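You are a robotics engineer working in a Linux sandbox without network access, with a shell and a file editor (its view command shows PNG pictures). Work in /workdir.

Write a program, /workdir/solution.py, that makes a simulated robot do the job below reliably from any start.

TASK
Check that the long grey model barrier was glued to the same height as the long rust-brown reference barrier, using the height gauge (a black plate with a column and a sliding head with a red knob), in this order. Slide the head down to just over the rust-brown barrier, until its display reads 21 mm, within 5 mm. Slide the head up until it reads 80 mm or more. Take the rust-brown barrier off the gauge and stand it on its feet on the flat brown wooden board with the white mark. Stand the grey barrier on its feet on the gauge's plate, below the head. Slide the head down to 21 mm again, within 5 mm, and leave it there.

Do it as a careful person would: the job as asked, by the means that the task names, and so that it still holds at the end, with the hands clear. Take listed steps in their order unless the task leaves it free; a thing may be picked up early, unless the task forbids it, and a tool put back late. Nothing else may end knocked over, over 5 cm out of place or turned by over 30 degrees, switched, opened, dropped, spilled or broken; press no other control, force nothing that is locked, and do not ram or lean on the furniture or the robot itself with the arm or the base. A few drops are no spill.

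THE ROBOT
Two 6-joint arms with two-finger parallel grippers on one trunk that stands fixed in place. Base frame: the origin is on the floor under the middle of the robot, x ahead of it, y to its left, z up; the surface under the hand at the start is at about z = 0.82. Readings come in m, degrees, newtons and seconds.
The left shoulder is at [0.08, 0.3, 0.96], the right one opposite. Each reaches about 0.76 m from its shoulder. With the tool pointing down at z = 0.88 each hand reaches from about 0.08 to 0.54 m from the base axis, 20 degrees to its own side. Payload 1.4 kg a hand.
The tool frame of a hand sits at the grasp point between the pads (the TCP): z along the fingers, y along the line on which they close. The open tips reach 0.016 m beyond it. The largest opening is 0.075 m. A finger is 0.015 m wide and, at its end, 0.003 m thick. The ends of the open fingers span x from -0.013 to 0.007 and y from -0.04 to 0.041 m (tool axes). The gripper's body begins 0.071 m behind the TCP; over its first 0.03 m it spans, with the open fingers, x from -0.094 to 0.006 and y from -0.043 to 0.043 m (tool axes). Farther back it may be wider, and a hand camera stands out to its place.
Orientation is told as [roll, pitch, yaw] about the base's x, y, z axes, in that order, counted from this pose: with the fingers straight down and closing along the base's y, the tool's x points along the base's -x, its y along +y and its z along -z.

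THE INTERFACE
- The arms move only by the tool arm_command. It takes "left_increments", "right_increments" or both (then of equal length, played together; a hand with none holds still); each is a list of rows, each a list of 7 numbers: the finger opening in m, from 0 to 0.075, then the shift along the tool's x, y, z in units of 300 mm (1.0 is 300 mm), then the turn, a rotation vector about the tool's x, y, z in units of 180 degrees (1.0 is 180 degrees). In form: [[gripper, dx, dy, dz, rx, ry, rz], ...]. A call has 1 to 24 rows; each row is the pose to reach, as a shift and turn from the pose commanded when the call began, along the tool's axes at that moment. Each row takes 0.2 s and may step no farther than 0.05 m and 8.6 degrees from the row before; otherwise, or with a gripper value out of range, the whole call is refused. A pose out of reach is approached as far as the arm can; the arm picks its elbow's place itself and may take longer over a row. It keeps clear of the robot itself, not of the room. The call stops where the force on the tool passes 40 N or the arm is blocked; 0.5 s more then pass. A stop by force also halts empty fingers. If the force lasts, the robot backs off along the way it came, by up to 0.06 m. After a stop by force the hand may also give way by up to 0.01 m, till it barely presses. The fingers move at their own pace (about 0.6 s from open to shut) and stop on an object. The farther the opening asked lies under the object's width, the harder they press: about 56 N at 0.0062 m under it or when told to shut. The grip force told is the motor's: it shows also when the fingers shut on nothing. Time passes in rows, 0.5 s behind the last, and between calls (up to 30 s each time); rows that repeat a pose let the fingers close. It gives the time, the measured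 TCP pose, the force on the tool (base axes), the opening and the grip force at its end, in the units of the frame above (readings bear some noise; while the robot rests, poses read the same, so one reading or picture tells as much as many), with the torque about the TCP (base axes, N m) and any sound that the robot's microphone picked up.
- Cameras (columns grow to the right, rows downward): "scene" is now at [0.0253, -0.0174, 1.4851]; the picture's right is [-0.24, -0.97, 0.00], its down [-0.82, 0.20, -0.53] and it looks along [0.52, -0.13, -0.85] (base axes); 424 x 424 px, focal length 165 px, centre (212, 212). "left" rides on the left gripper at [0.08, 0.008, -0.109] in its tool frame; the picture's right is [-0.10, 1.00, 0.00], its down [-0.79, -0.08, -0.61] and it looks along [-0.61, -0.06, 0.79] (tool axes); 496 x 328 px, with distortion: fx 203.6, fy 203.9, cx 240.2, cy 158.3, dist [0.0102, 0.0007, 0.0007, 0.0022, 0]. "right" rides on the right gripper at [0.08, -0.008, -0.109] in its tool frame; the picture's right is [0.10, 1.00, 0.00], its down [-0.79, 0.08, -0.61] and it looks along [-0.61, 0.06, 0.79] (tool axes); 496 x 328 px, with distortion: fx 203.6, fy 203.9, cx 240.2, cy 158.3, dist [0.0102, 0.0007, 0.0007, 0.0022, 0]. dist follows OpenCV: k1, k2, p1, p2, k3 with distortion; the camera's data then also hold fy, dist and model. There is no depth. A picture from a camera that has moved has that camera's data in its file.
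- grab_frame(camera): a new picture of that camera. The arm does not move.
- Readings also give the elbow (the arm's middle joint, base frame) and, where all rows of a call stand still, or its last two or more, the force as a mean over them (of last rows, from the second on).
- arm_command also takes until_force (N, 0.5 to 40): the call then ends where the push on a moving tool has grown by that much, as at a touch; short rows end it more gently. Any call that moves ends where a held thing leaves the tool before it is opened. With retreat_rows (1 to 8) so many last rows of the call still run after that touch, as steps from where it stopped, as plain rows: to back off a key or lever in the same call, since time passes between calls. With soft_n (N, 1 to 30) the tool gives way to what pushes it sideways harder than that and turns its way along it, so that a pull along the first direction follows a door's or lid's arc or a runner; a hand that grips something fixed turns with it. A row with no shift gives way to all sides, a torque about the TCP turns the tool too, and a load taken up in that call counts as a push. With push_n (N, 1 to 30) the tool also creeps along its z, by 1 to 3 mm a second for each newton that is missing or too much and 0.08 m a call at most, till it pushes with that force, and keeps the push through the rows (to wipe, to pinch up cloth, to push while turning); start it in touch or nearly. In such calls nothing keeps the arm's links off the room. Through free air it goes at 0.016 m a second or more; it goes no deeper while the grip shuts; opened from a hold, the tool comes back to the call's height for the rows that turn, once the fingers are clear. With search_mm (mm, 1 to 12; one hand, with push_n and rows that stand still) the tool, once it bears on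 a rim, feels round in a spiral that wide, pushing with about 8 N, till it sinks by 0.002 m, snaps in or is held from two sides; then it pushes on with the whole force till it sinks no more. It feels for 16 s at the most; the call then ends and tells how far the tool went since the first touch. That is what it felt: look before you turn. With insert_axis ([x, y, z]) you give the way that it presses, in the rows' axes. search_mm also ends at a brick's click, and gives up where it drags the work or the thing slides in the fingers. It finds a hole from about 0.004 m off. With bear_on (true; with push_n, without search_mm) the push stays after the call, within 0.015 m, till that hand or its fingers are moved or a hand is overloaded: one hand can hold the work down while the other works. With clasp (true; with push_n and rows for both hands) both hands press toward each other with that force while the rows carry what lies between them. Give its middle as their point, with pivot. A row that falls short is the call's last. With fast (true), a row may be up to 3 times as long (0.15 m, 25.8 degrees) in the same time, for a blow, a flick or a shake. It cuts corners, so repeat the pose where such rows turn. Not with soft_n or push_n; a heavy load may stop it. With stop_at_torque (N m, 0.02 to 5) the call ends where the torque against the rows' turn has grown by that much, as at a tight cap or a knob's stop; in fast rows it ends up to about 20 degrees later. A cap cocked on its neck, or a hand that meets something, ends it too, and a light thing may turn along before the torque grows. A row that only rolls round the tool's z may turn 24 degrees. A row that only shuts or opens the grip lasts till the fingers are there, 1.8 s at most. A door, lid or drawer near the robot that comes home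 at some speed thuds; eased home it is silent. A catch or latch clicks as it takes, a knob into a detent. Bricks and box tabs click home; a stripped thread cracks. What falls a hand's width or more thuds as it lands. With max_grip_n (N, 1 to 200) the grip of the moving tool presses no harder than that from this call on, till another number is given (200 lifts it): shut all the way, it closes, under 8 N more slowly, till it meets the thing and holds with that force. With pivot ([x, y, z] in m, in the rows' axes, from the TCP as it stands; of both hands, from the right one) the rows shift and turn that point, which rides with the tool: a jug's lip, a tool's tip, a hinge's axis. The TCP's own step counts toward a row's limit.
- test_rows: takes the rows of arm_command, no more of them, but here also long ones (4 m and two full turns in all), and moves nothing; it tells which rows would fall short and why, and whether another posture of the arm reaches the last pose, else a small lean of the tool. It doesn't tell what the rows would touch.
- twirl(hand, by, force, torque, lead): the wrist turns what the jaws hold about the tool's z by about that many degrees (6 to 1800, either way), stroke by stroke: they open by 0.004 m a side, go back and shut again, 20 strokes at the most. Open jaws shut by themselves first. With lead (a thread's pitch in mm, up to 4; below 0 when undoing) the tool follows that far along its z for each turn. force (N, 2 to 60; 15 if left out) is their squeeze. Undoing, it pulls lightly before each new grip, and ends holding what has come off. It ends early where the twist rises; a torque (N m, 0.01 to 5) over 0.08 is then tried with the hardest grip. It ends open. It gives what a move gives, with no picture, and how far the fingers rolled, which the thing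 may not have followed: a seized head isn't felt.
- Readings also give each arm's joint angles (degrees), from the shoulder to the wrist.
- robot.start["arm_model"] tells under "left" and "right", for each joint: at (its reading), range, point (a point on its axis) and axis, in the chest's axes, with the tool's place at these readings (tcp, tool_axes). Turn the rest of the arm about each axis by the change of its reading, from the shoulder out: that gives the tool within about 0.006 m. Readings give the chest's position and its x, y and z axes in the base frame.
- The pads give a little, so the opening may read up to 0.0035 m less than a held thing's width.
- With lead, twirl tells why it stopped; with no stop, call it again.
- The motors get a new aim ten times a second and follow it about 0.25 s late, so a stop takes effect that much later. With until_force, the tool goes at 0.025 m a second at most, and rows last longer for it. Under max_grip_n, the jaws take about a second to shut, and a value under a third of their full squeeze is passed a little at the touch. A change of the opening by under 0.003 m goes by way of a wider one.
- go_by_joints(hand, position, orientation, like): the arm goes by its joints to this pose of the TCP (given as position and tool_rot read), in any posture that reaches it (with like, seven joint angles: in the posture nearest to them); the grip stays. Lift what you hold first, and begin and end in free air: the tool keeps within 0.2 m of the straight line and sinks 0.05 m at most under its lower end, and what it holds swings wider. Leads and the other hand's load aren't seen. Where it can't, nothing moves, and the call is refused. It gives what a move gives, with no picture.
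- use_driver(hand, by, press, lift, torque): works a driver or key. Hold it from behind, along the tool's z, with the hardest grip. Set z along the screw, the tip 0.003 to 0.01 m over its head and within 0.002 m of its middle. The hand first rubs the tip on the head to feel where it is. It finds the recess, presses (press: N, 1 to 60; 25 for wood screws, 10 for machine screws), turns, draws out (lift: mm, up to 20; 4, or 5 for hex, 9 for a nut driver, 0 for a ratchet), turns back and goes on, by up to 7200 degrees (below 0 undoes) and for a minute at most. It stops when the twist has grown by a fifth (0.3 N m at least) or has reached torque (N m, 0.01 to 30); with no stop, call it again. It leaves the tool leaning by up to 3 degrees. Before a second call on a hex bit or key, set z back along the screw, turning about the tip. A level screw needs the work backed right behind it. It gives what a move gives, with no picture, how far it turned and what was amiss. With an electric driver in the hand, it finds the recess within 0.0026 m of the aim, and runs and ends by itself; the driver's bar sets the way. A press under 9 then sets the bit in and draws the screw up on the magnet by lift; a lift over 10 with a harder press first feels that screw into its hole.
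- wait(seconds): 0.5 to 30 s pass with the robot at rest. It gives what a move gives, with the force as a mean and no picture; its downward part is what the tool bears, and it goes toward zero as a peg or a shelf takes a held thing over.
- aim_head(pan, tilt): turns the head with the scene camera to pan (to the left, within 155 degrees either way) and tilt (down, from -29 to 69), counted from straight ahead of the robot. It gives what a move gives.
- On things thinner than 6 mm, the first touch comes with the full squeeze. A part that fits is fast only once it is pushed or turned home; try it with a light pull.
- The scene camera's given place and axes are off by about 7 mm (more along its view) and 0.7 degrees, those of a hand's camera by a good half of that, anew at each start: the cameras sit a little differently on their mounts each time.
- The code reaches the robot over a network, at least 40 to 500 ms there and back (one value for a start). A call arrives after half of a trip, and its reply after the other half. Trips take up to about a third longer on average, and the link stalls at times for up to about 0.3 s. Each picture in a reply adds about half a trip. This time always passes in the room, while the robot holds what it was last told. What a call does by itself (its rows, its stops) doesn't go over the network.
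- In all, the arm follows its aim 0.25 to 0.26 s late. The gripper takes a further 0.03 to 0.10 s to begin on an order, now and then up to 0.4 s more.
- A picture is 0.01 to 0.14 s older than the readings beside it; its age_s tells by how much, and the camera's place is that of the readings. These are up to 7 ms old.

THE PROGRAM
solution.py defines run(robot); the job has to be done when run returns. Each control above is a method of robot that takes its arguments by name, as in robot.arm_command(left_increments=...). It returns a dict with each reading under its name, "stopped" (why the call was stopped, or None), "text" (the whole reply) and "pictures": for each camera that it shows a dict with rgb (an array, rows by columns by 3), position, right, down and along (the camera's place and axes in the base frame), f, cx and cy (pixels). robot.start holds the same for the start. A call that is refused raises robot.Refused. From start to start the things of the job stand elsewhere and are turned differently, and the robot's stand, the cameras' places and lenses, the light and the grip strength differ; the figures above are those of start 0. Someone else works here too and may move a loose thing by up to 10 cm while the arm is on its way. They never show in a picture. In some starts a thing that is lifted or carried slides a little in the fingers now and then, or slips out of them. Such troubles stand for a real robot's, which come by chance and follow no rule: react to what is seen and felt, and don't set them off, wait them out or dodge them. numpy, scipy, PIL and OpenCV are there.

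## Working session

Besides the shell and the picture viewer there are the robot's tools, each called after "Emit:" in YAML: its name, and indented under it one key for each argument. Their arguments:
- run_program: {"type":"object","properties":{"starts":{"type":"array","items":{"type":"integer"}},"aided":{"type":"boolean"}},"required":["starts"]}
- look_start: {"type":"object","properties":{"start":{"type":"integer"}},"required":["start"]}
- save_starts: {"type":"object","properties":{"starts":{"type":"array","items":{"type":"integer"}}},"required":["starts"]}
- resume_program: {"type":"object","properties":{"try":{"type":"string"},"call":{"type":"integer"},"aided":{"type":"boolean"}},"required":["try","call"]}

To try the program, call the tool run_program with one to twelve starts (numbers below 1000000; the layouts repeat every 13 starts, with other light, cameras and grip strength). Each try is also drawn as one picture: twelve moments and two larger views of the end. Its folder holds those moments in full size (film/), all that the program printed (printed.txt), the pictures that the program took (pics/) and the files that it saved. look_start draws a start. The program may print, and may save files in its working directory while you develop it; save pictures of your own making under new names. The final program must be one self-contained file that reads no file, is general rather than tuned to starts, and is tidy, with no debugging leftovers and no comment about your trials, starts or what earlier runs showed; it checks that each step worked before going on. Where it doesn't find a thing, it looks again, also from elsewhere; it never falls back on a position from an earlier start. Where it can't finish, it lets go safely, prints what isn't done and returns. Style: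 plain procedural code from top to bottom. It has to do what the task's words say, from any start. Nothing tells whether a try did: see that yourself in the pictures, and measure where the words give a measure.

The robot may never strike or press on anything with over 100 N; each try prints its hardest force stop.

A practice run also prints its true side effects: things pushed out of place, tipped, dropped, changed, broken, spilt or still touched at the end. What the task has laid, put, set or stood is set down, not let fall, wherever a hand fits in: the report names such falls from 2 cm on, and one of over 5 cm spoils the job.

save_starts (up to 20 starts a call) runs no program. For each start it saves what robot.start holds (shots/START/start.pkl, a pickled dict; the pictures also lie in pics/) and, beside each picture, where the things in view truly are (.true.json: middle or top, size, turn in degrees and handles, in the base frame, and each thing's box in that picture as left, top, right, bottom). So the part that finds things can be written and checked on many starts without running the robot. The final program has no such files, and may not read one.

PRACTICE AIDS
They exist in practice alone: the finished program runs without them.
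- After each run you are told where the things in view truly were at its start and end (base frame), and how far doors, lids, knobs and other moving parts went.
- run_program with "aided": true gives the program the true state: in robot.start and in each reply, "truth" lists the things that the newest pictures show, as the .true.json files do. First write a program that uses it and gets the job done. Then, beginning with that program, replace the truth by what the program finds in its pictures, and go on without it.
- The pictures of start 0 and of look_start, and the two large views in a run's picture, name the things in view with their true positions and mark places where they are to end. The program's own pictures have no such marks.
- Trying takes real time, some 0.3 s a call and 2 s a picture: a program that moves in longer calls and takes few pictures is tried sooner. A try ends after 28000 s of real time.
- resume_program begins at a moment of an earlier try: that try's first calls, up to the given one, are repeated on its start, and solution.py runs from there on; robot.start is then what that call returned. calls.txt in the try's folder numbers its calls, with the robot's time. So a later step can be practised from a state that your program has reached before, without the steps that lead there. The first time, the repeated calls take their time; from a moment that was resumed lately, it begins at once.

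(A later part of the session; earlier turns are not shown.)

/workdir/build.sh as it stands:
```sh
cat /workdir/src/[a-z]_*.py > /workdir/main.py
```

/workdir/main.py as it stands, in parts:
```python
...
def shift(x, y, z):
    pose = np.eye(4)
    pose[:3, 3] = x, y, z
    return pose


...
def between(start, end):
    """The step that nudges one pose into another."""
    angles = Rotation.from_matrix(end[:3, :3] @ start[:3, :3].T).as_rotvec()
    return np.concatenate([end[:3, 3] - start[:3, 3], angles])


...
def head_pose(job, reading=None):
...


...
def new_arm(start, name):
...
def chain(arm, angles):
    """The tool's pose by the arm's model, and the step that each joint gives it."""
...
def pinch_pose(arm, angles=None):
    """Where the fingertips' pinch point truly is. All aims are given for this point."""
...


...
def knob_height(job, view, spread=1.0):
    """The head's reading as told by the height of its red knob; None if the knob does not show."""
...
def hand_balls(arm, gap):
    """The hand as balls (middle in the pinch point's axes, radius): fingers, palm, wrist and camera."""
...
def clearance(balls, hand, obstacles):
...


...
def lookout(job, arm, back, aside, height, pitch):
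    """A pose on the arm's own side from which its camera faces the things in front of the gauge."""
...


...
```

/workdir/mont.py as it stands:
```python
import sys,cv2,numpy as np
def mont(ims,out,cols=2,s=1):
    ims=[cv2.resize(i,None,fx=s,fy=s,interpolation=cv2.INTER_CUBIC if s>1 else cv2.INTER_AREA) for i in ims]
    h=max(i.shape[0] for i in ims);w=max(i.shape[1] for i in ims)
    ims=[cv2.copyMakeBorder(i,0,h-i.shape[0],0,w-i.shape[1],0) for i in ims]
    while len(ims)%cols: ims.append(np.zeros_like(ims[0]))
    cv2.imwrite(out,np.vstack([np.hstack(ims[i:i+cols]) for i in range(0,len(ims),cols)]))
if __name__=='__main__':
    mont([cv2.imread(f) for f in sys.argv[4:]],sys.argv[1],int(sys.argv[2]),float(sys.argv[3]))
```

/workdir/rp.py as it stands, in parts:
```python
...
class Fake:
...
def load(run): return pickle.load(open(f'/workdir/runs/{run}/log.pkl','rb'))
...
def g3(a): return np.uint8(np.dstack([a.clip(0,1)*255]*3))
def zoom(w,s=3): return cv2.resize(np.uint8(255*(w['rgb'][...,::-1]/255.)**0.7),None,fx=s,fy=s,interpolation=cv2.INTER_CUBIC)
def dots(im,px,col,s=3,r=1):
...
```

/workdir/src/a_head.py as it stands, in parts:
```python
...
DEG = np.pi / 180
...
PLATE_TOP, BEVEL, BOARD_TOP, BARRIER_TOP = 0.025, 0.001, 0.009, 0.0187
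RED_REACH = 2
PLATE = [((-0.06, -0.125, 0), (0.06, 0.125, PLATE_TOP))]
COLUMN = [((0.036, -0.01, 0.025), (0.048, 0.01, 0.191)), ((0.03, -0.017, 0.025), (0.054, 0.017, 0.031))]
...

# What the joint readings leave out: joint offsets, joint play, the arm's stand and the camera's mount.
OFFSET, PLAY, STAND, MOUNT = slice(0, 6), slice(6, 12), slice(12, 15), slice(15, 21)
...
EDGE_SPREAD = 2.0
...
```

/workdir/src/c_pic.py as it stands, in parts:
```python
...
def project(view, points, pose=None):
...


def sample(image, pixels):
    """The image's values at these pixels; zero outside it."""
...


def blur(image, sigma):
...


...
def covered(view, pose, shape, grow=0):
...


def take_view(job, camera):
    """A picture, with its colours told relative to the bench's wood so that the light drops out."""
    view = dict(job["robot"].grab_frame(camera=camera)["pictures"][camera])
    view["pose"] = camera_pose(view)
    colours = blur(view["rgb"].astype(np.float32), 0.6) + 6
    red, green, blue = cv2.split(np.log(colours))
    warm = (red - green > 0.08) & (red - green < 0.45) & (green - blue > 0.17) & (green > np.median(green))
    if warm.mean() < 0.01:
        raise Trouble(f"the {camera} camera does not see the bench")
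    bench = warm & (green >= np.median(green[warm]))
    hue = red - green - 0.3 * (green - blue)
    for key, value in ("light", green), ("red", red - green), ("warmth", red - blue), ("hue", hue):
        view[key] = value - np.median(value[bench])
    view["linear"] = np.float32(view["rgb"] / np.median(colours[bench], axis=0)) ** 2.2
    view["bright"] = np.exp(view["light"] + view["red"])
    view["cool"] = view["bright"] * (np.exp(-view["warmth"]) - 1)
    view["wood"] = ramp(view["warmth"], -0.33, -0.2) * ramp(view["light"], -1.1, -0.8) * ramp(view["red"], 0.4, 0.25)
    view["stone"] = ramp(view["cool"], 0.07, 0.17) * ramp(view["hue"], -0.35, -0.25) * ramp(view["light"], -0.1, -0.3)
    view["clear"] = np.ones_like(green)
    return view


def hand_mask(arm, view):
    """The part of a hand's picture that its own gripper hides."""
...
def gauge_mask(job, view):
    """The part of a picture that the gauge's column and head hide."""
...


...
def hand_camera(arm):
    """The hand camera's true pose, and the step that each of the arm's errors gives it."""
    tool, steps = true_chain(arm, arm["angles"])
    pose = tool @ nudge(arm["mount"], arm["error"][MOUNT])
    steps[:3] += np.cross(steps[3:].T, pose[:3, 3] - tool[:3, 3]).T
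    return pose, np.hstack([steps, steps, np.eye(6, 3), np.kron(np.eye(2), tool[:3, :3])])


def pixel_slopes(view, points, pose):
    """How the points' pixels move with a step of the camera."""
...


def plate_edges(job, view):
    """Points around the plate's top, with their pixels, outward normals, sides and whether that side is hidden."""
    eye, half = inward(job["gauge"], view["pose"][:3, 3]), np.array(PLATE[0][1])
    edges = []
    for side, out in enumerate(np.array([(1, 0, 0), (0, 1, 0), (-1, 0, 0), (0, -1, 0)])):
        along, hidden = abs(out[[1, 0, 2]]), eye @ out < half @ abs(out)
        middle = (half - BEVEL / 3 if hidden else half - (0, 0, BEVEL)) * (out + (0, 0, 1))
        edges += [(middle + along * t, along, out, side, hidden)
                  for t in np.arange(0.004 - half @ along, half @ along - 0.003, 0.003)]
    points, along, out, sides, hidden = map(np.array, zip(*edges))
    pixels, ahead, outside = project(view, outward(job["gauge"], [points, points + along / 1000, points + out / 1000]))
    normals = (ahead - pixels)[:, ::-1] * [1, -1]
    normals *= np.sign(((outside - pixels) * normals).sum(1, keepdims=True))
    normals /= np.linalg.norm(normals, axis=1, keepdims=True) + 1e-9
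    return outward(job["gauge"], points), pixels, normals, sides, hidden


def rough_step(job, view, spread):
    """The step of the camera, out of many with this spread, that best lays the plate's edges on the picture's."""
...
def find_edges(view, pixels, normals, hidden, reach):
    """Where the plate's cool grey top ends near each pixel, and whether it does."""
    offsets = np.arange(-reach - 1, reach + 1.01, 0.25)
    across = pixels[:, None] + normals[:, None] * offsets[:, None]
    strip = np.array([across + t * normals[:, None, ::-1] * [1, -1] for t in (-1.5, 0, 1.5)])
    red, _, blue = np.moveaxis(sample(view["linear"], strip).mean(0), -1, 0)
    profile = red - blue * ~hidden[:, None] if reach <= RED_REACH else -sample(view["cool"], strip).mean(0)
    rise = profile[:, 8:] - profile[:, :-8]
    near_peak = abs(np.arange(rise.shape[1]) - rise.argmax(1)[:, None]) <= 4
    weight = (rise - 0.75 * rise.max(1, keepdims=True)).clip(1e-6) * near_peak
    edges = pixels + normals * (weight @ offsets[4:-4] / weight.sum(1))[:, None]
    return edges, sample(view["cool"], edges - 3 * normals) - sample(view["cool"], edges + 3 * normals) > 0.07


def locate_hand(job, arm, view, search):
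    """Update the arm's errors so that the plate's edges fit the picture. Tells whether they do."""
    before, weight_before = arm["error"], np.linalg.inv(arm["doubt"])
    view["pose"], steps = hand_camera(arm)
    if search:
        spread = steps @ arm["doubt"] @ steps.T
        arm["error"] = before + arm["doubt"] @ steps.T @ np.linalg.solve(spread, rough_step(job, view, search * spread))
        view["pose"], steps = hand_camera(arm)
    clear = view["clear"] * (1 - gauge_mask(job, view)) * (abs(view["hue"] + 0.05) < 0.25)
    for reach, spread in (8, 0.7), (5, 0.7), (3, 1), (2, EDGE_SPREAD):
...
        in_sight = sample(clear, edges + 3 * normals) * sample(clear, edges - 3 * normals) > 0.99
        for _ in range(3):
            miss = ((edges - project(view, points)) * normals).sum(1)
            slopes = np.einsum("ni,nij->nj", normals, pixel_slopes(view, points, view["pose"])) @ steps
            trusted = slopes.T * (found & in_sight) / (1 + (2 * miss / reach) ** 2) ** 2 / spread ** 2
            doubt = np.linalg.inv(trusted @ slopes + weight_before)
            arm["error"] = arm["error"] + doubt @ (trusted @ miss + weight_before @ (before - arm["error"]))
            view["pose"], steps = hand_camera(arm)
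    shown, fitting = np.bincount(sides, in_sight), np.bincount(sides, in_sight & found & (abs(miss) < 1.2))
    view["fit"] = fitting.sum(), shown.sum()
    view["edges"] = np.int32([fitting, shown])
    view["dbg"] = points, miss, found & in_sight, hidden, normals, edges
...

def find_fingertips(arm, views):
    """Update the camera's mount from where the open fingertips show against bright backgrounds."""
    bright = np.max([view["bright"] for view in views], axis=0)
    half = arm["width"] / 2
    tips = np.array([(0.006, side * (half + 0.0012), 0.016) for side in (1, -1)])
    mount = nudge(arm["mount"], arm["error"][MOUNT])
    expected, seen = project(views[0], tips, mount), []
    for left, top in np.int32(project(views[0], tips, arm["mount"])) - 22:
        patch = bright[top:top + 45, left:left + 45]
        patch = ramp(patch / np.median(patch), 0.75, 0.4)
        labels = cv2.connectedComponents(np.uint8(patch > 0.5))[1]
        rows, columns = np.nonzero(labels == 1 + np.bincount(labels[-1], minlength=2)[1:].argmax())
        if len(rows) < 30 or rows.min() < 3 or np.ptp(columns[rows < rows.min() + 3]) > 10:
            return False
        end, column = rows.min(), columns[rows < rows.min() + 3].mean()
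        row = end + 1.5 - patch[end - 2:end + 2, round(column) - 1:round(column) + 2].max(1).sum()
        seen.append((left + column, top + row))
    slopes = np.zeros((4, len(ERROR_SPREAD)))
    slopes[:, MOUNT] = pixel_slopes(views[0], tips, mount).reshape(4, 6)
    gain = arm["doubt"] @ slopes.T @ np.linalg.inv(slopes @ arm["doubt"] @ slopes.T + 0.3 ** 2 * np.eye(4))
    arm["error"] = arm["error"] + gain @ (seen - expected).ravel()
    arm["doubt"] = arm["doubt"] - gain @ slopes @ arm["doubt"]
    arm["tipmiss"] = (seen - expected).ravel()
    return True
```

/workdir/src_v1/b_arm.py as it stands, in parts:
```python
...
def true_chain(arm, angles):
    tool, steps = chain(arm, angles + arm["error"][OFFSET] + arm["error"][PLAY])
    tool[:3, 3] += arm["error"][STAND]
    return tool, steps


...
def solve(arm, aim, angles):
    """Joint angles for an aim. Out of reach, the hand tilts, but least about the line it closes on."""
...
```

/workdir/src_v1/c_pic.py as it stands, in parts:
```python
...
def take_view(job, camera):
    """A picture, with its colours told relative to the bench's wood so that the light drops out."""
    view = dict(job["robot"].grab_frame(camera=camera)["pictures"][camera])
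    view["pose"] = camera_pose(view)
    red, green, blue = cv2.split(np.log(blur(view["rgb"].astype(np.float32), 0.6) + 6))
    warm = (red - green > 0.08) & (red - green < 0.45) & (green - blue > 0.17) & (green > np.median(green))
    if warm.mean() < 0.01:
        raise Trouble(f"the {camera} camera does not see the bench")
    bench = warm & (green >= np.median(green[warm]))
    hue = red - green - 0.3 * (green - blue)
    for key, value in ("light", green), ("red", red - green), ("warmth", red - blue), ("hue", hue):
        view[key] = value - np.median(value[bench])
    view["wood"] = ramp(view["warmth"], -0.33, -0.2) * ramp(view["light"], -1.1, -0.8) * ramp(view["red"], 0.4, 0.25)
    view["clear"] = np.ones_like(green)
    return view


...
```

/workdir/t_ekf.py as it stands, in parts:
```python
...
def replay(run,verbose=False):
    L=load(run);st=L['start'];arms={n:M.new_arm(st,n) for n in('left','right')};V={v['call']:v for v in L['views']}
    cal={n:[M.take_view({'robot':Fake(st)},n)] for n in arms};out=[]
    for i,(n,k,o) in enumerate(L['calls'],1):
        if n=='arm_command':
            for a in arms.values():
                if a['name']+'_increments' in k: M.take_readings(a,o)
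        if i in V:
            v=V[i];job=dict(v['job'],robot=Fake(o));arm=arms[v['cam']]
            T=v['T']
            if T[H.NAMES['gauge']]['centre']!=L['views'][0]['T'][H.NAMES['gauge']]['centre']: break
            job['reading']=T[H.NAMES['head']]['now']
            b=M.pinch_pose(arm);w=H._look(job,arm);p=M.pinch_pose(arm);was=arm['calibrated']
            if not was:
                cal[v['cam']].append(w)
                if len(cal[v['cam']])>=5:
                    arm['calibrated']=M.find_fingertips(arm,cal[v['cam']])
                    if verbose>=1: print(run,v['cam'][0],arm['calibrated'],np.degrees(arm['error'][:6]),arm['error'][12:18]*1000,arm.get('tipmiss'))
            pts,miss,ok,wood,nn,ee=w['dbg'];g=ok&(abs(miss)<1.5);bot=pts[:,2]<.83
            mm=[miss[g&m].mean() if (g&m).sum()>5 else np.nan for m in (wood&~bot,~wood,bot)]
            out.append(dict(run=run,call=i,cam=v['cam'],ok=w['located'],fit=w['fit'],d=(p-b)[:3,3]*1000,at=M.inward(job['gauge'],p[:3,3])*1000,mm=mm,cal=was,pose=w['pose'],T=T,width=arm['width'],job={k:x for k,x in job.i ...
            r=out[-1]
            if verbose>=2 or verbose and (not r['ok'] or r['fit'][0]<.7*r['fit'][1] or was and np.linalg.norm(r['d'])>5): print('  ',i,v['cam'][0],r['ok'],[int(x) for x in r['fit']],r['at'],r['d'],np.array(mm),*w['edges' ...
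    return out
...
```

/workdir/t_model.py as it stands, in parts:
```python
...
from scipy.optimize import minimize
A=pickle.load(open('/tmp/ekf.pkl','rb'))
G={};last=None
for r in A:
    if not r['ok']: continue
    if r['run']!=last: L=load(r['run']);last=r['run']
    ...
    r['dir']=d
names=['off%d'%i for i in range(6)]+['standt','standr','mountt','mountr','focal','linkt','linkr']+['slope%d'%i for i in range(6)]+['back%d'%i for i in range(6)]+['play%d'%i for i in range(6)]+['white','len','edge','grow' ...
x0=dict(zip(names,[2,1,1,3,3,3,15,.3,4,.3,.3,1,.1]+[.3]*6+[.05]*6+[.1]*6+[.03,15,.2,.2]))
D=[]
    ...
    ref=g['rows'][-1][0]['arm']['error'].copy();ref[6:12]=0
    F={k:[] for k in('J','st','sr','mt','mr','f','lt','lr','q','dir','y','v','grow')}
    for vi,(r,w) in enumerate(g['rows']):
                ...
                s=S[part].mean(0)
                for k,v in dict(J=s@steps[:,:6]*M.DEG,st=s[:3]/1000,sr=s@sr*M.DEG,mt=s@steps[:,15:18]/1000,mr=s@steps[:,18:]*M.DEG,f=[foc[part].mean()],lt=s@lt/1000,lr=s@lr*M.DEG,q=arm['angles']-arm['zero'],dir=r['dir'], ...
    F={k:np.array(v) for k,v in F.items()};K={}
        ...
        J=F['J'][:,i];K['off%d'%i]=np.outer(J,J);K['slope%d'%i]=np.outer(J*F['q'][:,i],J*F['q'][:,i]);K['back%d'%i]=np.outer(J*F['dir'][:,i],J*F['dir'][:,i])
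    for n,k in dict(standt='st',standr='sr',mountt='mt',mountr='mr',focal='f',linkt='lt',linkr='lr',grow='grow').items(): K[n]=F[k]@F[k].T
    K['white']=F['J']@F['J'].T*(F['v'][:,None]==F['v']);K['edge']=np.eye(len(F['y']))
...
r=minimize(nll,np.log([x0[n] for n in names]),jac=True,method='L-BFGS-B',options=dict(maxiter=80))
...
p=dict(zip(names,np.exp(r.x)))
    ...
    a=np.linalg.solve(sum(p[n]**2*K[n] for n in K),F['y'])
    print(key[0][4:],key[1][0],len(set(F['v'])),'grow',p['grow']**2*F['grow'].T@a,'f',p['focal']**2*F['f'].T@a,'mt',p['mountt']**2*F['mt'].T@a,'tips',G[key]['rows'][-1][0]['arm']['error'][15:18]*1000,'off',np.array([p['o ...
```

View /workdir/v/a.png

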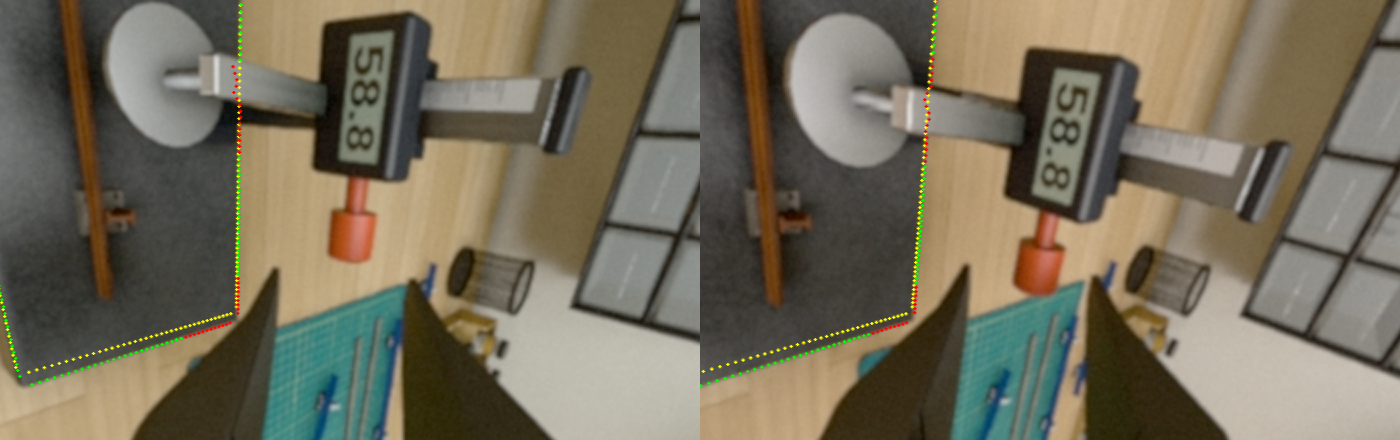

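```bash
cd /workdir && python3 - <<'E'
from rp import *
A=pickle.load(open('/tmp/ekf.pkl','rb'))
for key in [('007_start3','left'),('008_start12','right'),('008_start0','right'),('008_start5','right')]:
    d=np.array([M.between(M.chain(r['arm'],r['arm']['angles'])[0],r['arm']['read']) for r in A if (r['run'],r['cam'])==key])*np.r_[[1000]*3,[573]*3]
    print(key,d.mean(0),d.std(0))
s=open('t_model.py').read()
s=s.replace("'edge','grow']","'edge','grow','cxy','k1','asp','dims']").replace("[.03,15,.2,.2]","[.03,15,.2,.2,1,.5,.2,1]")
s=s.replace("'y','v','grow')}","'y','v','grow','cxy','k1','asp','dims')}")
s=s.replace("grow=[hid","cxy=nn[part].mean(0),k1=[(foc*(((e-[w['cx'],w['cy']])/w['f'])**2).sum(1))[part].mean()],asp=[((e[:,1]-w['cy'])*nn[:,1])[part].mean()/100],dims=-s[:2]*loc[part].mean(0)[:2]/[60,125],grow=[hid")
s=s.replace("grow='grow')","grow='grow',cxy='cxy',k1='k1',asp='asp',dims='dims')")
s=s.replace("'f',p['focal']**2*F['f'].T@a,","*[p[k]**2*F[k].T@a for k in('cxy','k1','asp','dims')],")
open('t_model.py','w').write(s)
E
python3 t_model.py | cut -c1-900 | sed 's/ off .*//'
```

```text
('007_start3', 'left') [ 0.1  0.   0.1 -0.2 -0.1 -0. ] [0.3 0.3 0.3 0.4 0.6 0.6]
('008_start12', 'right') [-0.1  0.  -0.   0.1  0.2 -0.2] [0.2 0.3 0.3 0.4 0.6 0.5]
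('008_start0', 'right') [ 0.2  0.   0.1  0.   0.1 -0.1] [0.2 0.3 0.4 0.5 0.6 0.5]
('008_start5', 'right') [ 0.   0.2 -0.  -0.2 -0.1  0.1] [0.2 0.3 0.3 0.3 0.4 0.5]
-265.1505841832085 {'off0': 0.53, 'off1': 0.67, 'off2': 0.0, 'off3': 2.64, 'off4': 1.63, 'off5': 3.05, 'standt': 8.42, 'standr': 0.0, 'mountt': 4.91, 'mountr': 0.2, 'focal': 0.82, 'linkt': 1.47, 'linkr': 0.0, 'slope0': 0.0, 'slope1': 0.0, 'slope2': 0.0, 'slope3': 0.23, 'slope4': 0.01, 'slope5': 0.0, 'back0': 0.11, 'back1': 0.07, 'back2': 0.0, 'back3': 0.0, 'back4': 0.0, 'back5': 0.0, 'play0': 0.09, 'play1': 0.06, 'play2': 0.0, 'play3': 0.11, 'play4': 0.1, 'play5': 0.14, 'white': 0.05, 'len': 15.37, 'edge': 0.08, 'grow': 0.56, 'cxy': 0.97, 'k1': 0.43, 'asp': 0.71, 'dims': 0.92}
start3 l 31 grow [ 0.2 -0.1] [ 0.6 -1.5] [-0.6] [1.4] [-0.9 -0.1] mt [10.4  0.3 -7.4] tips [ 7.1  0.5 -7.1]
start3 r 29 grow [ 0.  -0.6] [-0. -0.] [-0.5] [0.7] [-0.4  0.5] mt [ 3.6  2.4 -6.6] tips [ 3.7  2.6 -3.2]
start0 l 18 grow [ 0.4 -0.6] [0.5 0.9] [-0.2] [-0.4] [-0.6 -0.1] mt [-0.3 -0.3  1.1] tips [0.5 0.3 4.1]
start0 r 24 grow [-0.  -0.7] [-1.  -0.5] [-0.1] [-0.2] [0.1 1.2] mt [ 2.6  1.1 -6.6] tips [ 2.7  2.3 -4.5]
start1 l 6 grow [-0.  -0.3] [-0.1 -0.7] [0.] [0.3] [-0.9  0.8] mt [ 0.9 -2.4 -4.5] tips [0.7 0.7 4.7]
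start1 r 8 grow [ 0.2 -0.8] [0.7 0.1] [-0.1] [0.2] [-0.1 -0.3] mt [ 7.6 -1.5 -2.1] tips [7.2 0.4 1.8]
start11 l 7 grow [ 0.  -0.2] [-0.3 -1.4] [0.] [0.1] [-1.1 -0.2] mt [  5.7  -3.4 -10.2] tips [ 4.7 -0.6 -5.3]
start11 r 6 grow [-0.1 -0.2] [ 0.2 -1.1] [-0.] [0.1] [-2.   1.2] mt [ 4.1  1.1 -7. ] tips [ 3.8 -0.5 -3. ]
start12 l 33 grow [ 0.4 -0.8] [ 1.  -0.2] [-0.4] [0.8] [-0.7 -0.5] mt [-0.2 -0.3 -4.8] tips [ 0.  -0.3 -0.1]
start12 r 26 grow [-0.1 -0.6] [ 0.2 -1.2] [-0.2] [0.3] [-0.6  0.5] mt [ 0.2 -3.4 -2.3] tips [ 0.4 -4.3  5. ]
start2 l 6 grow [-0.  -0.7] [-0.1 -1. ] [0.1] [0.4] [-0.9  0.2] mt [ -1.2   2.  -10.8] tips [-0.7  4.2 -1.6]
start4 l 7 grow [ 0.1 -0.5] [ 0.6 -0.8] [0.] [0.2] [-0.9  0.6] mt [ 1.1 -1.5 -5.3] tips [-0.5  0.1  1.8]
start4 r 7 grow [-0.1 -0.6] [0.  0.2] [-0.1] [1.] [-0.5  1. ] mt [-3.   3.8 -3.4] tips [-3.7  3.1  0.9]
start5 l 8 grow [ 0.1 -0.5] [-0.1 -0.8] [-0.1] [-0.2] [-0.2  0.3] mt [-3.3  1.3  0.5] tips [-4.2  0.6  7.4]
start5 r 18 grow [-1.  -0.3] [1.3 0.9] [-0.4] [-0.] [ 0.2 -0.4] mt [ 7.1  0.1 -2.2] tips [ 5.9  2.1 -2.1]
start7 l 7 grow [ 0.2 -0.3] [ 0.2 -0.6] [0.] [0.3] [-1.   0.5] mt [ 1.6 -3.7 -7.6] tips [ 0.1 -1.7 -1.4]
start7 r 7 grow [ 0.1 -1.1] [-0.4 -0.3] [-0.2] [0.2] [0.1 0.2] mt [-0.9 -0.2 -6.6] tips [-2.1 -1.1 -1. ]
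```

```bash
cd /workdir && python3 - <<'E'
s=open('t_model.py').read()
s=s.replace("'asp','dims')}","'asp','dims','sh')}")
s=s.replace("grow=[hid","sh=np.r_[np.outer([hid[part].mean(),1-hid[part].mean()],[-s[:2]@np.trunc(loc[part].mean(0)[:2]/[.0585,.1235]),-s[2]]).ravel()/1000],grow=[hid")
s=s[:s.index('def nll')]+'''
def fit(shared):
    X=[np.hstack([F[k] for k in shared]) if shared else np.zeros((len(F['y']),0)) for F,K in D];B={}
    def nll(x):
        p=dict(zip(names,np.exp(x)));t=0;gr=dict.fromkeys(names,0);Cs=[]
        for F,K in D:
            E=np.exp(-F['d2']/2/p['len']**2)
            for i in range(6): K['play%d'%i]=K['off%d'%i]*E
            Cs.append(np.linalg.inv(sum(p[n]**2*K[n] for n in K)))
        N=np.linalg.inv(sum(x.T@c@x for x,c in zip(X,Cs))+np.eye(X[0].shape[1])/100);b=N@sum(x.T@c@F['y'] for x,c,(F,K) in zip(X,Cs,D));B['b']=b;B['s']=np.sqrt(np.diag(N));t+=b@b/200
        for (F,K),Ci,x in zip(D,Cs,X):
            y=F['y']-x@b;a=Ci@y;t+=.5*(a@y-np.linalg.slogdet(Ci)[1]);W=Ci-np.outer(a,a)
            for n in K: gr[n]+=p[n]**2*(W*K[n]).sum()
            gr['len']+=.5*(W*sum(p['play%d'%i]**2*K['play%d'%i] for i in range(6))*F['d2']).sum()/p['len']**2
        return t,np.array([gr[n] for n in names])
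    r=minimize(nll,np.log([x0[n] for n in names]),jac=True,method='L-BFGS-B',options=dict(maxiter=80))
    print(shared,round(r.fun,1),B['b'],'+-',B['s']);print('    ',' '.join(f'{n} {v:.2f}' for n,v in zip(names,np.exp(r.x)) if v>.03))
for sh in eval(sys.argv[1]): fit(sh)
'''
s=s.replace("    if not r['ok']: continue","    if not r['ok'] or r['fit'][0]<.85*r['fit'][1]: continue")
open('t_model.py','w').write(s)
E
python3 t_model.py "[[],['sh'],['grow'],['sh','grow','dims'],['sh','mt'],['sh','f','cxy','k1','asp'],['sh','J']]"
```

```text
[] -264.2 [] +- []
     off0 0.55 off1 0.66 off3 2.64 off4 1.65 off5 3.05 standt 8.44 mountt 4.77 mountr 0.21 focal 0.89 linkt 1.47 slope3 0.24 back0 0.11 back1 0.07 play0 0.09 play1 0.06 play3 0.11 play4 0.10 play5 0.13 white 0.05 len 14.49 edge 0.08 grow 0.55 cxy 1.03 k1 0.43 asp 0.72 dims 0.93
['sh'] -280.2 [-0.2 -0.  -1.3 -1.1] +- [0.3 2.3 0.3 2.3]
     off0 0.57 off1 0.67 off3 2.63 off4 1.66 off5 3.04 standt 8.85 mountt 4.53 mountr 0.22 focal 0.69 linkt 1.31 slope3 0.21 back0 0.12 back1 0.07 play0 0.08 play1 0.06 play3 0.12 play4 0.09 play5 0.13 white 0.05 len 13.76 edge 0.08 grow 0.56 cxy 1.03 k1 0.48 asp 0.53 dims 0.66
['grow'] -287.1 [ 0.3 -0.9] +- [0.1 0.1]
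     off0 0.46 off1 0.55 off3 2.69 off4 1.64 off5 3.03 standt 8.50 mountt 5.26 mountr 0.19 focal 0.33 linkt 1.47 slope3 0.22 back0 0.12 back1 0.07 play0 0.11 play1 0.06 play3 0.13 play4 0.10 play5 0.16 white 0.05 len 16.67 edge 0.08 grow 0.12 cxy 0.86 k1 0.45 asp 0.55 dims 0.58
['sh', 'grow', 'dims'] -317.3 [ 11.    0.4  10.5  -0.8  -0.   -0.9 -11.4 -10.8] +- [2.3 2.3 2.3 2.3 0.1 0.1 2.3 2.3]
     off0 0.51 off1 0.62 off3 2.64 off4 1.63 off5 3.03 standt 8.76 mountt 5.11 mountr 0.17 focal 0.14 linkt 1.37 slope3 0.19 back0 0.11 back1 0.07 play0 0.09 play1 0.06 play3 0.12 play4 0.07 play5 0.14 white 0.05 len 14.44 edge 0.08 grow 0.19 cxy 0.95 k1 0.48 asp 0.45 dims 0.35
['sh', 'mt'] -300.3 [-0.1  2.3 -1.1  1.1  2.   0.2 -7.4] +- [0.3 2.3 0.3 2.3 0.9 0.8 1.1]
     off0 0.53 off1 0.54 off3 2.71 off4 1.65 off5 3.04 standt 9.02 mountt 3.01 mountr 0.21 focal 0.67 linkt 1.21 slope3 0.29 back0 0.11 back1 0.07 play0 0.08 play1 0.07 play3 0.13 play4 0.09 play5 0.13 white 0.05 len 14.29 edge 0.08 grow 0.64 cxy 0.96 k1 0.47 asp 0.55 dims 0.68
['sh', 'f', 'cxy', 'k1', 'asp'] -295.8 [-0.3 -0.2 -1.2 -1.3 -0.7  0.6 -1.3 -0.5  0.4] +- [0.3 2.3 0.3 2.3 0.2 0.3 0.3 0.1 0.2]
     off0 0.60 off1 0.67 off2 0.35 off3 2.60 off4 1.68 off5 3.03 standt 8.98 mountt 3.91 mountr 0.24 focal 0.66 linkt 1.33 slope3 0.24 back0 0.11 back1 0.07 play0 0.08 play1 0.06 play3 0.11 play4 0.10 play5 0.13 white 0.05 len 13.33 edge 0.08 grow 0.53 cxy 0.86 k1 0.21 asp 0.54 dims 0.73
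['sh', 'J'] -301.2 [-0.4 -1.7 -1.3 -2.8  0.3  0.8 -0.1  1.2  0.5 -0.1] +- [0.3 2.3 0.3 2.3 0.1 0.1 0.2 0.6 0.4 0.7]
     off0 0.51 off3 2.27 off4 1.57 off5 3.04 standt 8.82 mountt 4.23 mountr 0.22 focal 0.77 linkt 1.19 slope3 0.23 back0 0.12 back1 0.07 play0 0.07 play1 0.06 play3 0.10 play4 0.08 play5 0.12 white 0.05 len 12.97 edge 0.08 grow 0.55 cxy 1.10 k1 0.48 asp 0.53 dims 0.72
```

```bash
cd /workdir && python3 - <<'E'
s=open('src/c_pic.py').read()
a=s.index('def locate_hand');b=s.index('def find_fingertips')
s=s[:a]+'''def learn(arm, slopes, misses):
    """Update the arm's errors from misses of unit spread, given how each error changes them."""
    arm["doubt"] = np.linalg.inv(slopes.T @ slopes + np.linalg.inv(arm["doubt"]))
    arm["error"] = arm["error"] + arm["doubt"] @ slopes.T @ misses


def locate_hand(job, arm, view, search):
    """Update the arm's errors so that the plate's edges fit the picture. Tells whether they do."""
    view["pose"], steps = hand_camera(arm)
    trial, view = dict(arm), dict(view)
    if search:
        step = rough_step(job, view, search * steps @ arm["doubt"] @ steps.T)
        learn(trial, steps / 1e-4, step / 1e-4)
        view["pose"], steps = hand_camera(trial)
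    clear = view["clear"] * (1 - gauge_mask(job, view)) * (abs(view["hue"] + 0.05) < 0.25)
    for reach in 9, 6, 4, 3, 2, 2:
        points, pixels, normals, sides, hidden = plate_edges(job, view)
        edges, found = find_edges(view, pixels, normals, hidden, reach)
        in_sight = sample(clear, edges + 3 * normals) * sample(clear, edges - 3 * normals) > 0.99
        miss = ((edges - pixels) * normals).sum(1)
        trust = (found & in_sight) / (1 + (2 * miss / reach) ** 2)
        slopes = trust[:, None] * np.einsum("ni,nij->nj", normals, pixel_slopes(view, points, view["pose"])) @ steps
        misses = trust * miss + slopes @ (trial["error"] - arm["error"])
        trial = dict(arm)
        learn(trial, slopes / 0.4, misses / 0.4)
        view["pose"], steps = hand_camera(trial)
    shown, fitting = np.bincount(sides, in_sight), np.bincount(sides, trust > 0.4)
    DBG.update(fit=(fitting.sum(), shown.sum()), edges=np.int32([fitting, shown]), dbg=(points, miss, found & in_sight, hidden, normals, edges))
    change = trial["error"] - arm["error"]
    DBG["chi"] = change @ np.linalg.solve(arm["doubt"], change)
    if fitting.sum() < 0.6 * shown.sum() or np.sum(fitting > 3) < 2 or np.any(fitting < 0.3 * shown - 4):
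        return False
    learn(arm, slopes / EDGE_SPREAD, misses / EDGE_SPREAD)
    return True


def look(job, arm):
    """A picture from a hand, which also corrects where that hand is thought to be."""
    view = take_view(job, arm["name"])
    view["clear"] = 1 - hand_mask(arm, view)
    kept = np.ones(len(ERROR_SPREAD))
    kept[PLAY] = kept[FLEX] = 0.97 * np.exp(-abs(arm["angles"] - arm["seen_at"]).max() / (10 * DEG))
    arm["doubt"] = arm["doubt"] * np.outer(kept, kept) + np.diag((1 - kept ** 2) * ERROR_SPREAD ** 2)
    arm["error"], arm["seen_at"] = arm["error"] * kept, arm["angles"]
    view["located"] = any(locate_hand(job, arm, view, search) for search in ((0, 4) if arm["calibrated"] else (1, 3)))
    view["pose"] = hand_camera(arm)[0]
    view.update(DBG)
    return view


'''+s[b:]
s=s.replace('''    gain = arm["doubt"] @ slopes.T @ np.linalg.inv(slopes @ arm["doubt"] @ slopes.T + 0.3 ** 2 * np.eye(4))
    arm["error"] = arm["error"] + gain @ (seen - expected).ravel()
    arm["doubt"] = arm["doubt"] - gain @ slopes @ arm["doubt"]
''','''    learn(arm, slopes / 0.3, (seen - expected).ravel() / 0.3)
''')
s=s.replace('(weight @ offsets[4:-4] / weight.sum(1))[:, None]','(weight @ offsets[4:-4] / weight.sum(1) + GROW * ~hidden)[:, None]')
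open('src/c_pic.py','w').write(s)
s=open('src/a_head.py').read()
a=s.index('# What the joint');b=s.index('EDGE_SPREAD')
s=s[:a]+'''# What the joint readings leave out: joint offsets, the arm's stand and the camera's mount, which are
# fixed, and the joints' play and the links' flex, which change with the posture.
OFFSET, PLAY, STAND, MOUNT, FLEX = slice(0, 6), slice(6, 12), slice(12, 15), slice(15, 21), slice(21, 24)
ERROR_SPREAD = np.r_[np.array([0.8, 0.8, 0.5, 3.5, 3, 3, 0.2, 0.15, 0.1, 0.2, 0.15, 0.2]) * DEG,
                     [0.016, 0.012, 0.007], [0.004] * 3, [0.3 * DEG] * 3, [0.001] * 3]
DBG = {}
GROW = 0.8
'''+s[b:]
open('src/a_head.py','w').write(s)
s=open('src/b_arm.py').read()
s=s.replace('tool[:3, 3] += arm["error"][STAND]','tool[:3, 3] += arm["error"][STAND] + arm["error"][FLEX]')
open('src/b_arm.py','w').write(s)
s=open('src/c_pic.py').read()
s=s.replace('np.kron(np.eye(2), tool[:3, :3])])','np.kron(np.eye(2), tool[:3, :3]), np.eye(6, 3)])')
open('src/c_pic.py','w').write(s)
s=open('t_ekf.py').read()
s=s.replace("dbg=w['dbg']))","dbg=w['dbg'],chi=w['chi'],knob=M.knob_height(job,dict(w,clear=w['clear']*0+1)) if v['cam']=='right' else None))")
s=s.replace("np.linalg.norm(r['d'])>5)","np.linalg.norm(r['d'])>5 or r['chi']>30)").replace("*w['edges'])","*w['edges'],int(r['chi']))")
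s+='''    print('chi',np.percentile([r['chi'] for r in C],[50,90,100]))
    for name,f in ('standoff',lambda r:r['width']>.03 and 0<r['at'][0]<24),('grip',lambda r:.012<r['width']<.02 and r['at'][0]>24):
        K=[np.r_[(r['knob']-r['job']['reading'])*1000,r['at']-[0,0,r['job']['reading']*1000]] for r in C if r['knob'] and f(r)]
        print(name,len(K),np.mean(K,0),np.std(K,0))
'''
open('t_ekf.py','w').write(s)
E
sh build.sh; python3 -W ignore t_ekf.py 1 '00[78]*' | grep -v "^00" | cut -c1-150; M_GROW=0 python3 -W ignore t_ekf.py 0 '00[78]*'; M_EDGE_SPREAD=1 python3 -W ignore t_ekf.py 0 '00[78]*'
```

```text
   17 r True [110, 163] [ -59.1 -153.   129.6] [-9.4 -4.8  5.4] [ 0.  -0.1  nan] [34 10 28 38] [34 10 81 38] 3
   103 r True [103, 103] [-82.2  23.1  69. ] [ 5.6 -4.9  2.4] [ 0.  0. nan] [38 38 27  0] [38 38 27  0] 4
   19 r False [111, 136] [-124.8  -77.9  135. ] [-0.7  0.5 -0.2] [ 0.1 -0.1  nan] [17  9 81  4] [17 10 81 28] 4
   6 l True [102, 159] [-54.9 149.6 127.9] [-3.5  4.3  1.9] [-0.  -0.1  nan] [32 38 24  8] [32 38 81  8] 2
   19 r False [75, 163] [ -55.8 -146.2  124. ] [-0.   0.1 -0. ] [ 0.3 -0.1  nan] [31  6  0 38] [31 13 81 38] 2
   6 l True [102, 157] [-56.7 159.9 136. ] [-6.1  0.5  3.7] [-0. -0. nan] [31 38 26  7] [31 38 81  7] 2
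   19 r False [80, 162] [ -55.7 -152.   127.7] [ 0.1 -0.2 -0.1] [ 0.2 -0.1  nan] [31 11  0 38] [31 12 81 38] 1
253 fail 3 rms d [ 9.8 10.5  7.6] mm x10; bias x10 [ 0.9 -0.3  nan]
chi [ 1.5  3.6 11.2]
standoff 14 [  1.3   9.4 -67.2  87. ] [ 0.4  3.7 10.   3.6]
grip 49 [ -0.   34.7 -45.1  65.6] [0.4 0.8 0.4 0.8]
253 fail 2 rms d [ 9.7 12.2  8.3] mm x10; bias x10 [ 0.8 -0.3  nan]
chi [ 2.2  5.6 11.8]
standoff 15 [  0.9   9.3 -66.4  86.1] [ 0.5  5.3 10.3  5.7]
grip 49 [ -0.3  33.9 -45.2  65.8] [0.4 0.7 0.4 0.9]
253 fail 3 rms d [10.  11.2  8.2] mm x10; bias x10 [ 0.9 -0.3  nan]
chi [ 1.6  3.9 11.9]
standoff 14 [  1.2   9.4 -67.   87.1] [ 0.4  3.7 10.   3.7]
grip 49 [ -0.1  34.6 -44.9  65.6] [0.4 0.8 0.3 0.8]
```

```bash
cd /workdir && python3 -W ignore t_ekf.py 0 '00[78]*' >/dev/null; python3 - <<'E'
from rp import *
A=pickle.load(open('/tmp/ekf.pkl','rb'));ims=[]
for r in A:
    if r['fit'][0]>.7*r['fit'][1] and r['ok']: continue
    w,job,v=view(load(r['run']),r['call']);w['pose']=r['pose'];im=zoom(w,2);print(r['run'],r['call'])
    pts,miss,ok,wood,nn,e=r['dbg']
    dots(im,e[ok],(0,255,0),2);dots(im,e[~ok],(0,0,255),2)
    ims+=[im[60:400,280:680],cv2.resize(g3(w['cool']*2+.3),None,fx=2,fy=2)[60:400,280:680]]
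mont(ims,'v/a.png',4,1)
E
```

```text
007_start3 17
008_start1 19
008_start11 6
008_start11 19
008_start2 6
008_start7 19
```

View /workdir/v/a.png

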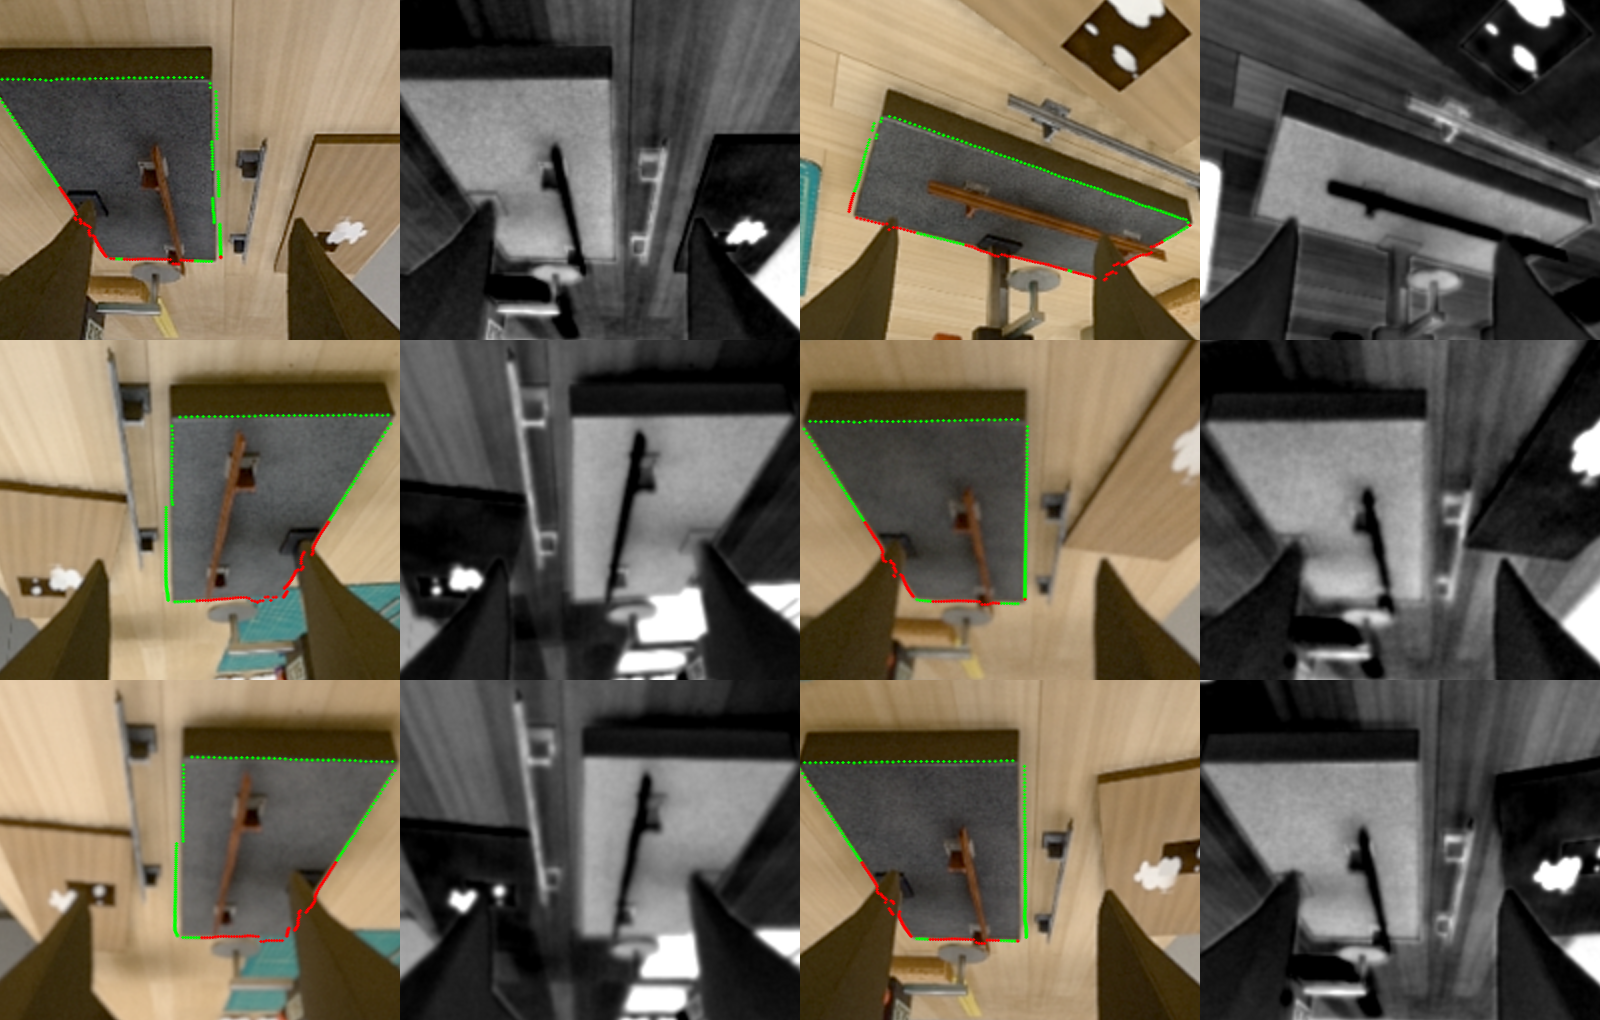

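```bash
cd /workdir && python3 - <<'E'
s=open('src/c_pic.py').read()
s=s.replace('''    red, _, blue = np.moveaxis(sample(view["linear"], strip).mean(0), -1, 0)
    profile = red - blue * ~hidden[:, None] if reach <= RED_REACH else -sample(view["cool"], strip).mean(0)
''','''    sharp = hidden[:, None] & (reach <= 3)  # brightness is the sharper cue, but farther out shadows mislead it
    profile = np.where(sharp, sample(view["rgb"][..., 0] ** np.float32(2.2), strip), -sample(view["cool"], strip)).mean(0)
''')
s=s.replace(' + GROW * ~hidden','').replace('eye @ out < half @ abs(out)','eye @ out < half @ abs(out) + 0.012')
s=s.replace('''    view["linear"] = np.float32(view["rgb"] / np.median(colours[bench], axis=0)) ** 2.2
''','')
s=s.replace('''    colours = blur(view["rgb"].astype(np.float32), 0.6) + 6
    red, green, blue = cv2.split(np.log(colours))
''','''    red, green, blue = cv2.split(np.log(blur(view["rgb"].astype(np.float32), 0.6) + 6))
''')
open('src/c_pic.py','w').write(s)
s=open('src/a_head.py').read()
s=s.replace('GROW = 0.8\n','').replace('RED_REACH = 2\n','')
open('src/a_head.py','w').write(s)
E
sh build.sh; python3 -W ignore t_ekf.py 1 '00[78]*' | grep -v "^00" | cut -c1-150
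```

```text
   53 r False [81, 118] [ 36.4 -46.6 148.9] [ 0.2 -0.2  0.3] [0.1 nan nan] [42  0  1 38] [42  0 38 38] 5
   103 r True [103, 103] [-82.8  23.   68.8] [ 5.8 -4.7  2.7] [-0.  0. nan] [38 38 27  0] [38 38 27  0] 4
   37 r False [77, 116] [ 35.7 -46.1 124.8] [-0.  -0.2 -0. ] [0.2 nan nan] [40  0  0 37] [40  0 39 37] 2
253 fail 2 rms d [10.  11.1  8.4] mm x10; bias x10 [ 0.  -0.2  nan]
chi [ 1.7  4.6 11.3]
standoff 14 [  0.9   8.7 -67.4  86.9] [ 0.4  3.8 10.   3.7]
grip 49 [ -0.3  34.5 -45.5  65.3] [0.5 1.  0.6 1.1]
```

```bash
cd /workdir && python3 - <<'E'
s=open('src/c_pic.py').read()
s=s.replace('half @ abs(out) + 0.012','half @ abs(out) + 0.002')
s=s.replace('''    shown, fitting = np.bincount(sides, in_sight), np.bincount(sides, trust > 0.4)
''','''    miss = ((edges - project(view, points)) * normals).sum(1)
    shown, fitting = np.bincount(sides, in_sight), np.bincount(sides, found & in_sight & (abs(miss) < 1.2))
''').replace('for reach in 9, 6, 4, 3, 2, 2:','for reach in 9, 6, 4, 3, 3:')
open('src/c_pic.py','w').write(s)
E
sh build.sh; python3 -W ignore t_ekf.py 1 '00[78]*' | grep -v "^00" | cut -c1-150
python3 - <<'E'
from rp import *
# lookouts: reachability and where the plate lies in the picture
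st=pickle.load(open('shots/3/start.pkl','rb'));arm=M.new_arm(st,'left');w=M.take_view({'robot':Fake(st)},'left');ims=[]
for gx,gy in (.53,.03),(.63,-.07):
  job={'gauge':M.shift(gx,gy,.82),'reading':.059}
  for pl in (0.17,0.22,0.15,42),(0.04,0.19,0.16,42),(0.14,0.05,0.17,45),(0.22,0.06,0.15,40),(0.12,0.13,0.19,30):
    aim=M.lookout(job,arm,*pl);arm['angles']=M.solve(arm,aim,arm['zero']);d=M.between(aim,M.pinch_pose(arm));w['pose']=M.hand_camera(arm)[0]
    print(pl,d[:3]*1000,np.degrees(d[3:]),np.degrees(arm['angles']),round(M.clearance(M.hand_balls(arm,.075),M.pinch_pose(arm),[(job['gauge'],M.COLUMN),(M.head_pose(job,.085),M.CASE+M.PROBE)]),3))
    im=np.dstack([M.hand_mask(arm,w),M.covered(w,job['gauge'],M.PLATE),M.covered(w,job['gauge']@M.shift(-.17,0,0),M.BOARD)+M.covered(w,job['gauge']@M.shift(-.085,.045,0),M.RAIL)]);ims.append(np.uint8(im.clip(0,1)*255))
mont(ims,'v/a.png',5,.6)
E
```

```text
   103 r True [102, 102] [-82.8  23.   69.1] [ 5.8 -4.9  2.5] [-0.  0. nan] [37 38 27  0] [37 38 27  0] 4
253 fail 0 rms d [ 9.3 11.4  8. ] mm x10; bias x10 [ 0. -0. nan]
chi [ 1.5  4.5 11. ]
standoff 14 [  1.    8.7 -67.3  87.1] [ 0.5  3.8 10.   3.7]
grip 49 [ -0.2  34.2 -45.2  65.7] [0.5 0.7 0.4 0.9]
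(0.17, 0.22, 0.15, 42) [-0. -0.  0.] [-0. -0.  0.] [ -5.4  -8.7 118.1  49.7  52.7 -57.7] 0.239
(0.04, 0.19, 0.16, 42) [-0. -0. -0.] [ 0.  -0.6  0.5] [ -0.8  36.8  57.9  85.   48.  -90.5] 0.158
(0.14, 0.05, 0.17, 45) [-0.  0. -0.] [-0.  0. -0.] [ 35.9  -4.2 114.4  25.2  96.6   6.6] 0.117
(0.22, 0.06, 0.15, 40) [-0. -0.  0.] [-0. -0. -0.] [ 46.7 -13.5 123.4  33.6 107.7  22.4] 0.186
(0.12, 0.13, 0.19, 30) [-0.  0. -0.] [-0.  0. -0.] [ 16.5   8.1  89.3  59.4  70.5 -37.8] 0.154
(0.17, 0.22, 0.15, 42) [-0.  0. -0.] [-0. -0. -0.] [ 12.   12.   98.1  38.5  60.5 -39. ] 0.239
(0.04, 0.19, 0.16, 42) [-0.  0. -0.] [ -0.  -12.    6.5] [ 11.1  49.9  38.   66.   53.1 -68.1] 0.163
(0.14, 0.05, 0.17, 45) [-0.  0. -0.] [-0. -0.  0.] [38.8 26.9 76.9 31.9 98.6  8.7] 0.117
(0.22, 0.06, 0.15, 40) [-0.  0. -0.] [-0.  0. -0.] [ 46.1  17.5  91.4  34.5 107.4  21.9] 0.186
(0.12, 0.13, 0.19, 30) [-0.  0. -0.] [-0.  0. -0.] [ 24.9  43.2  38.2  72.9  74.  -29.9] 0.154
```

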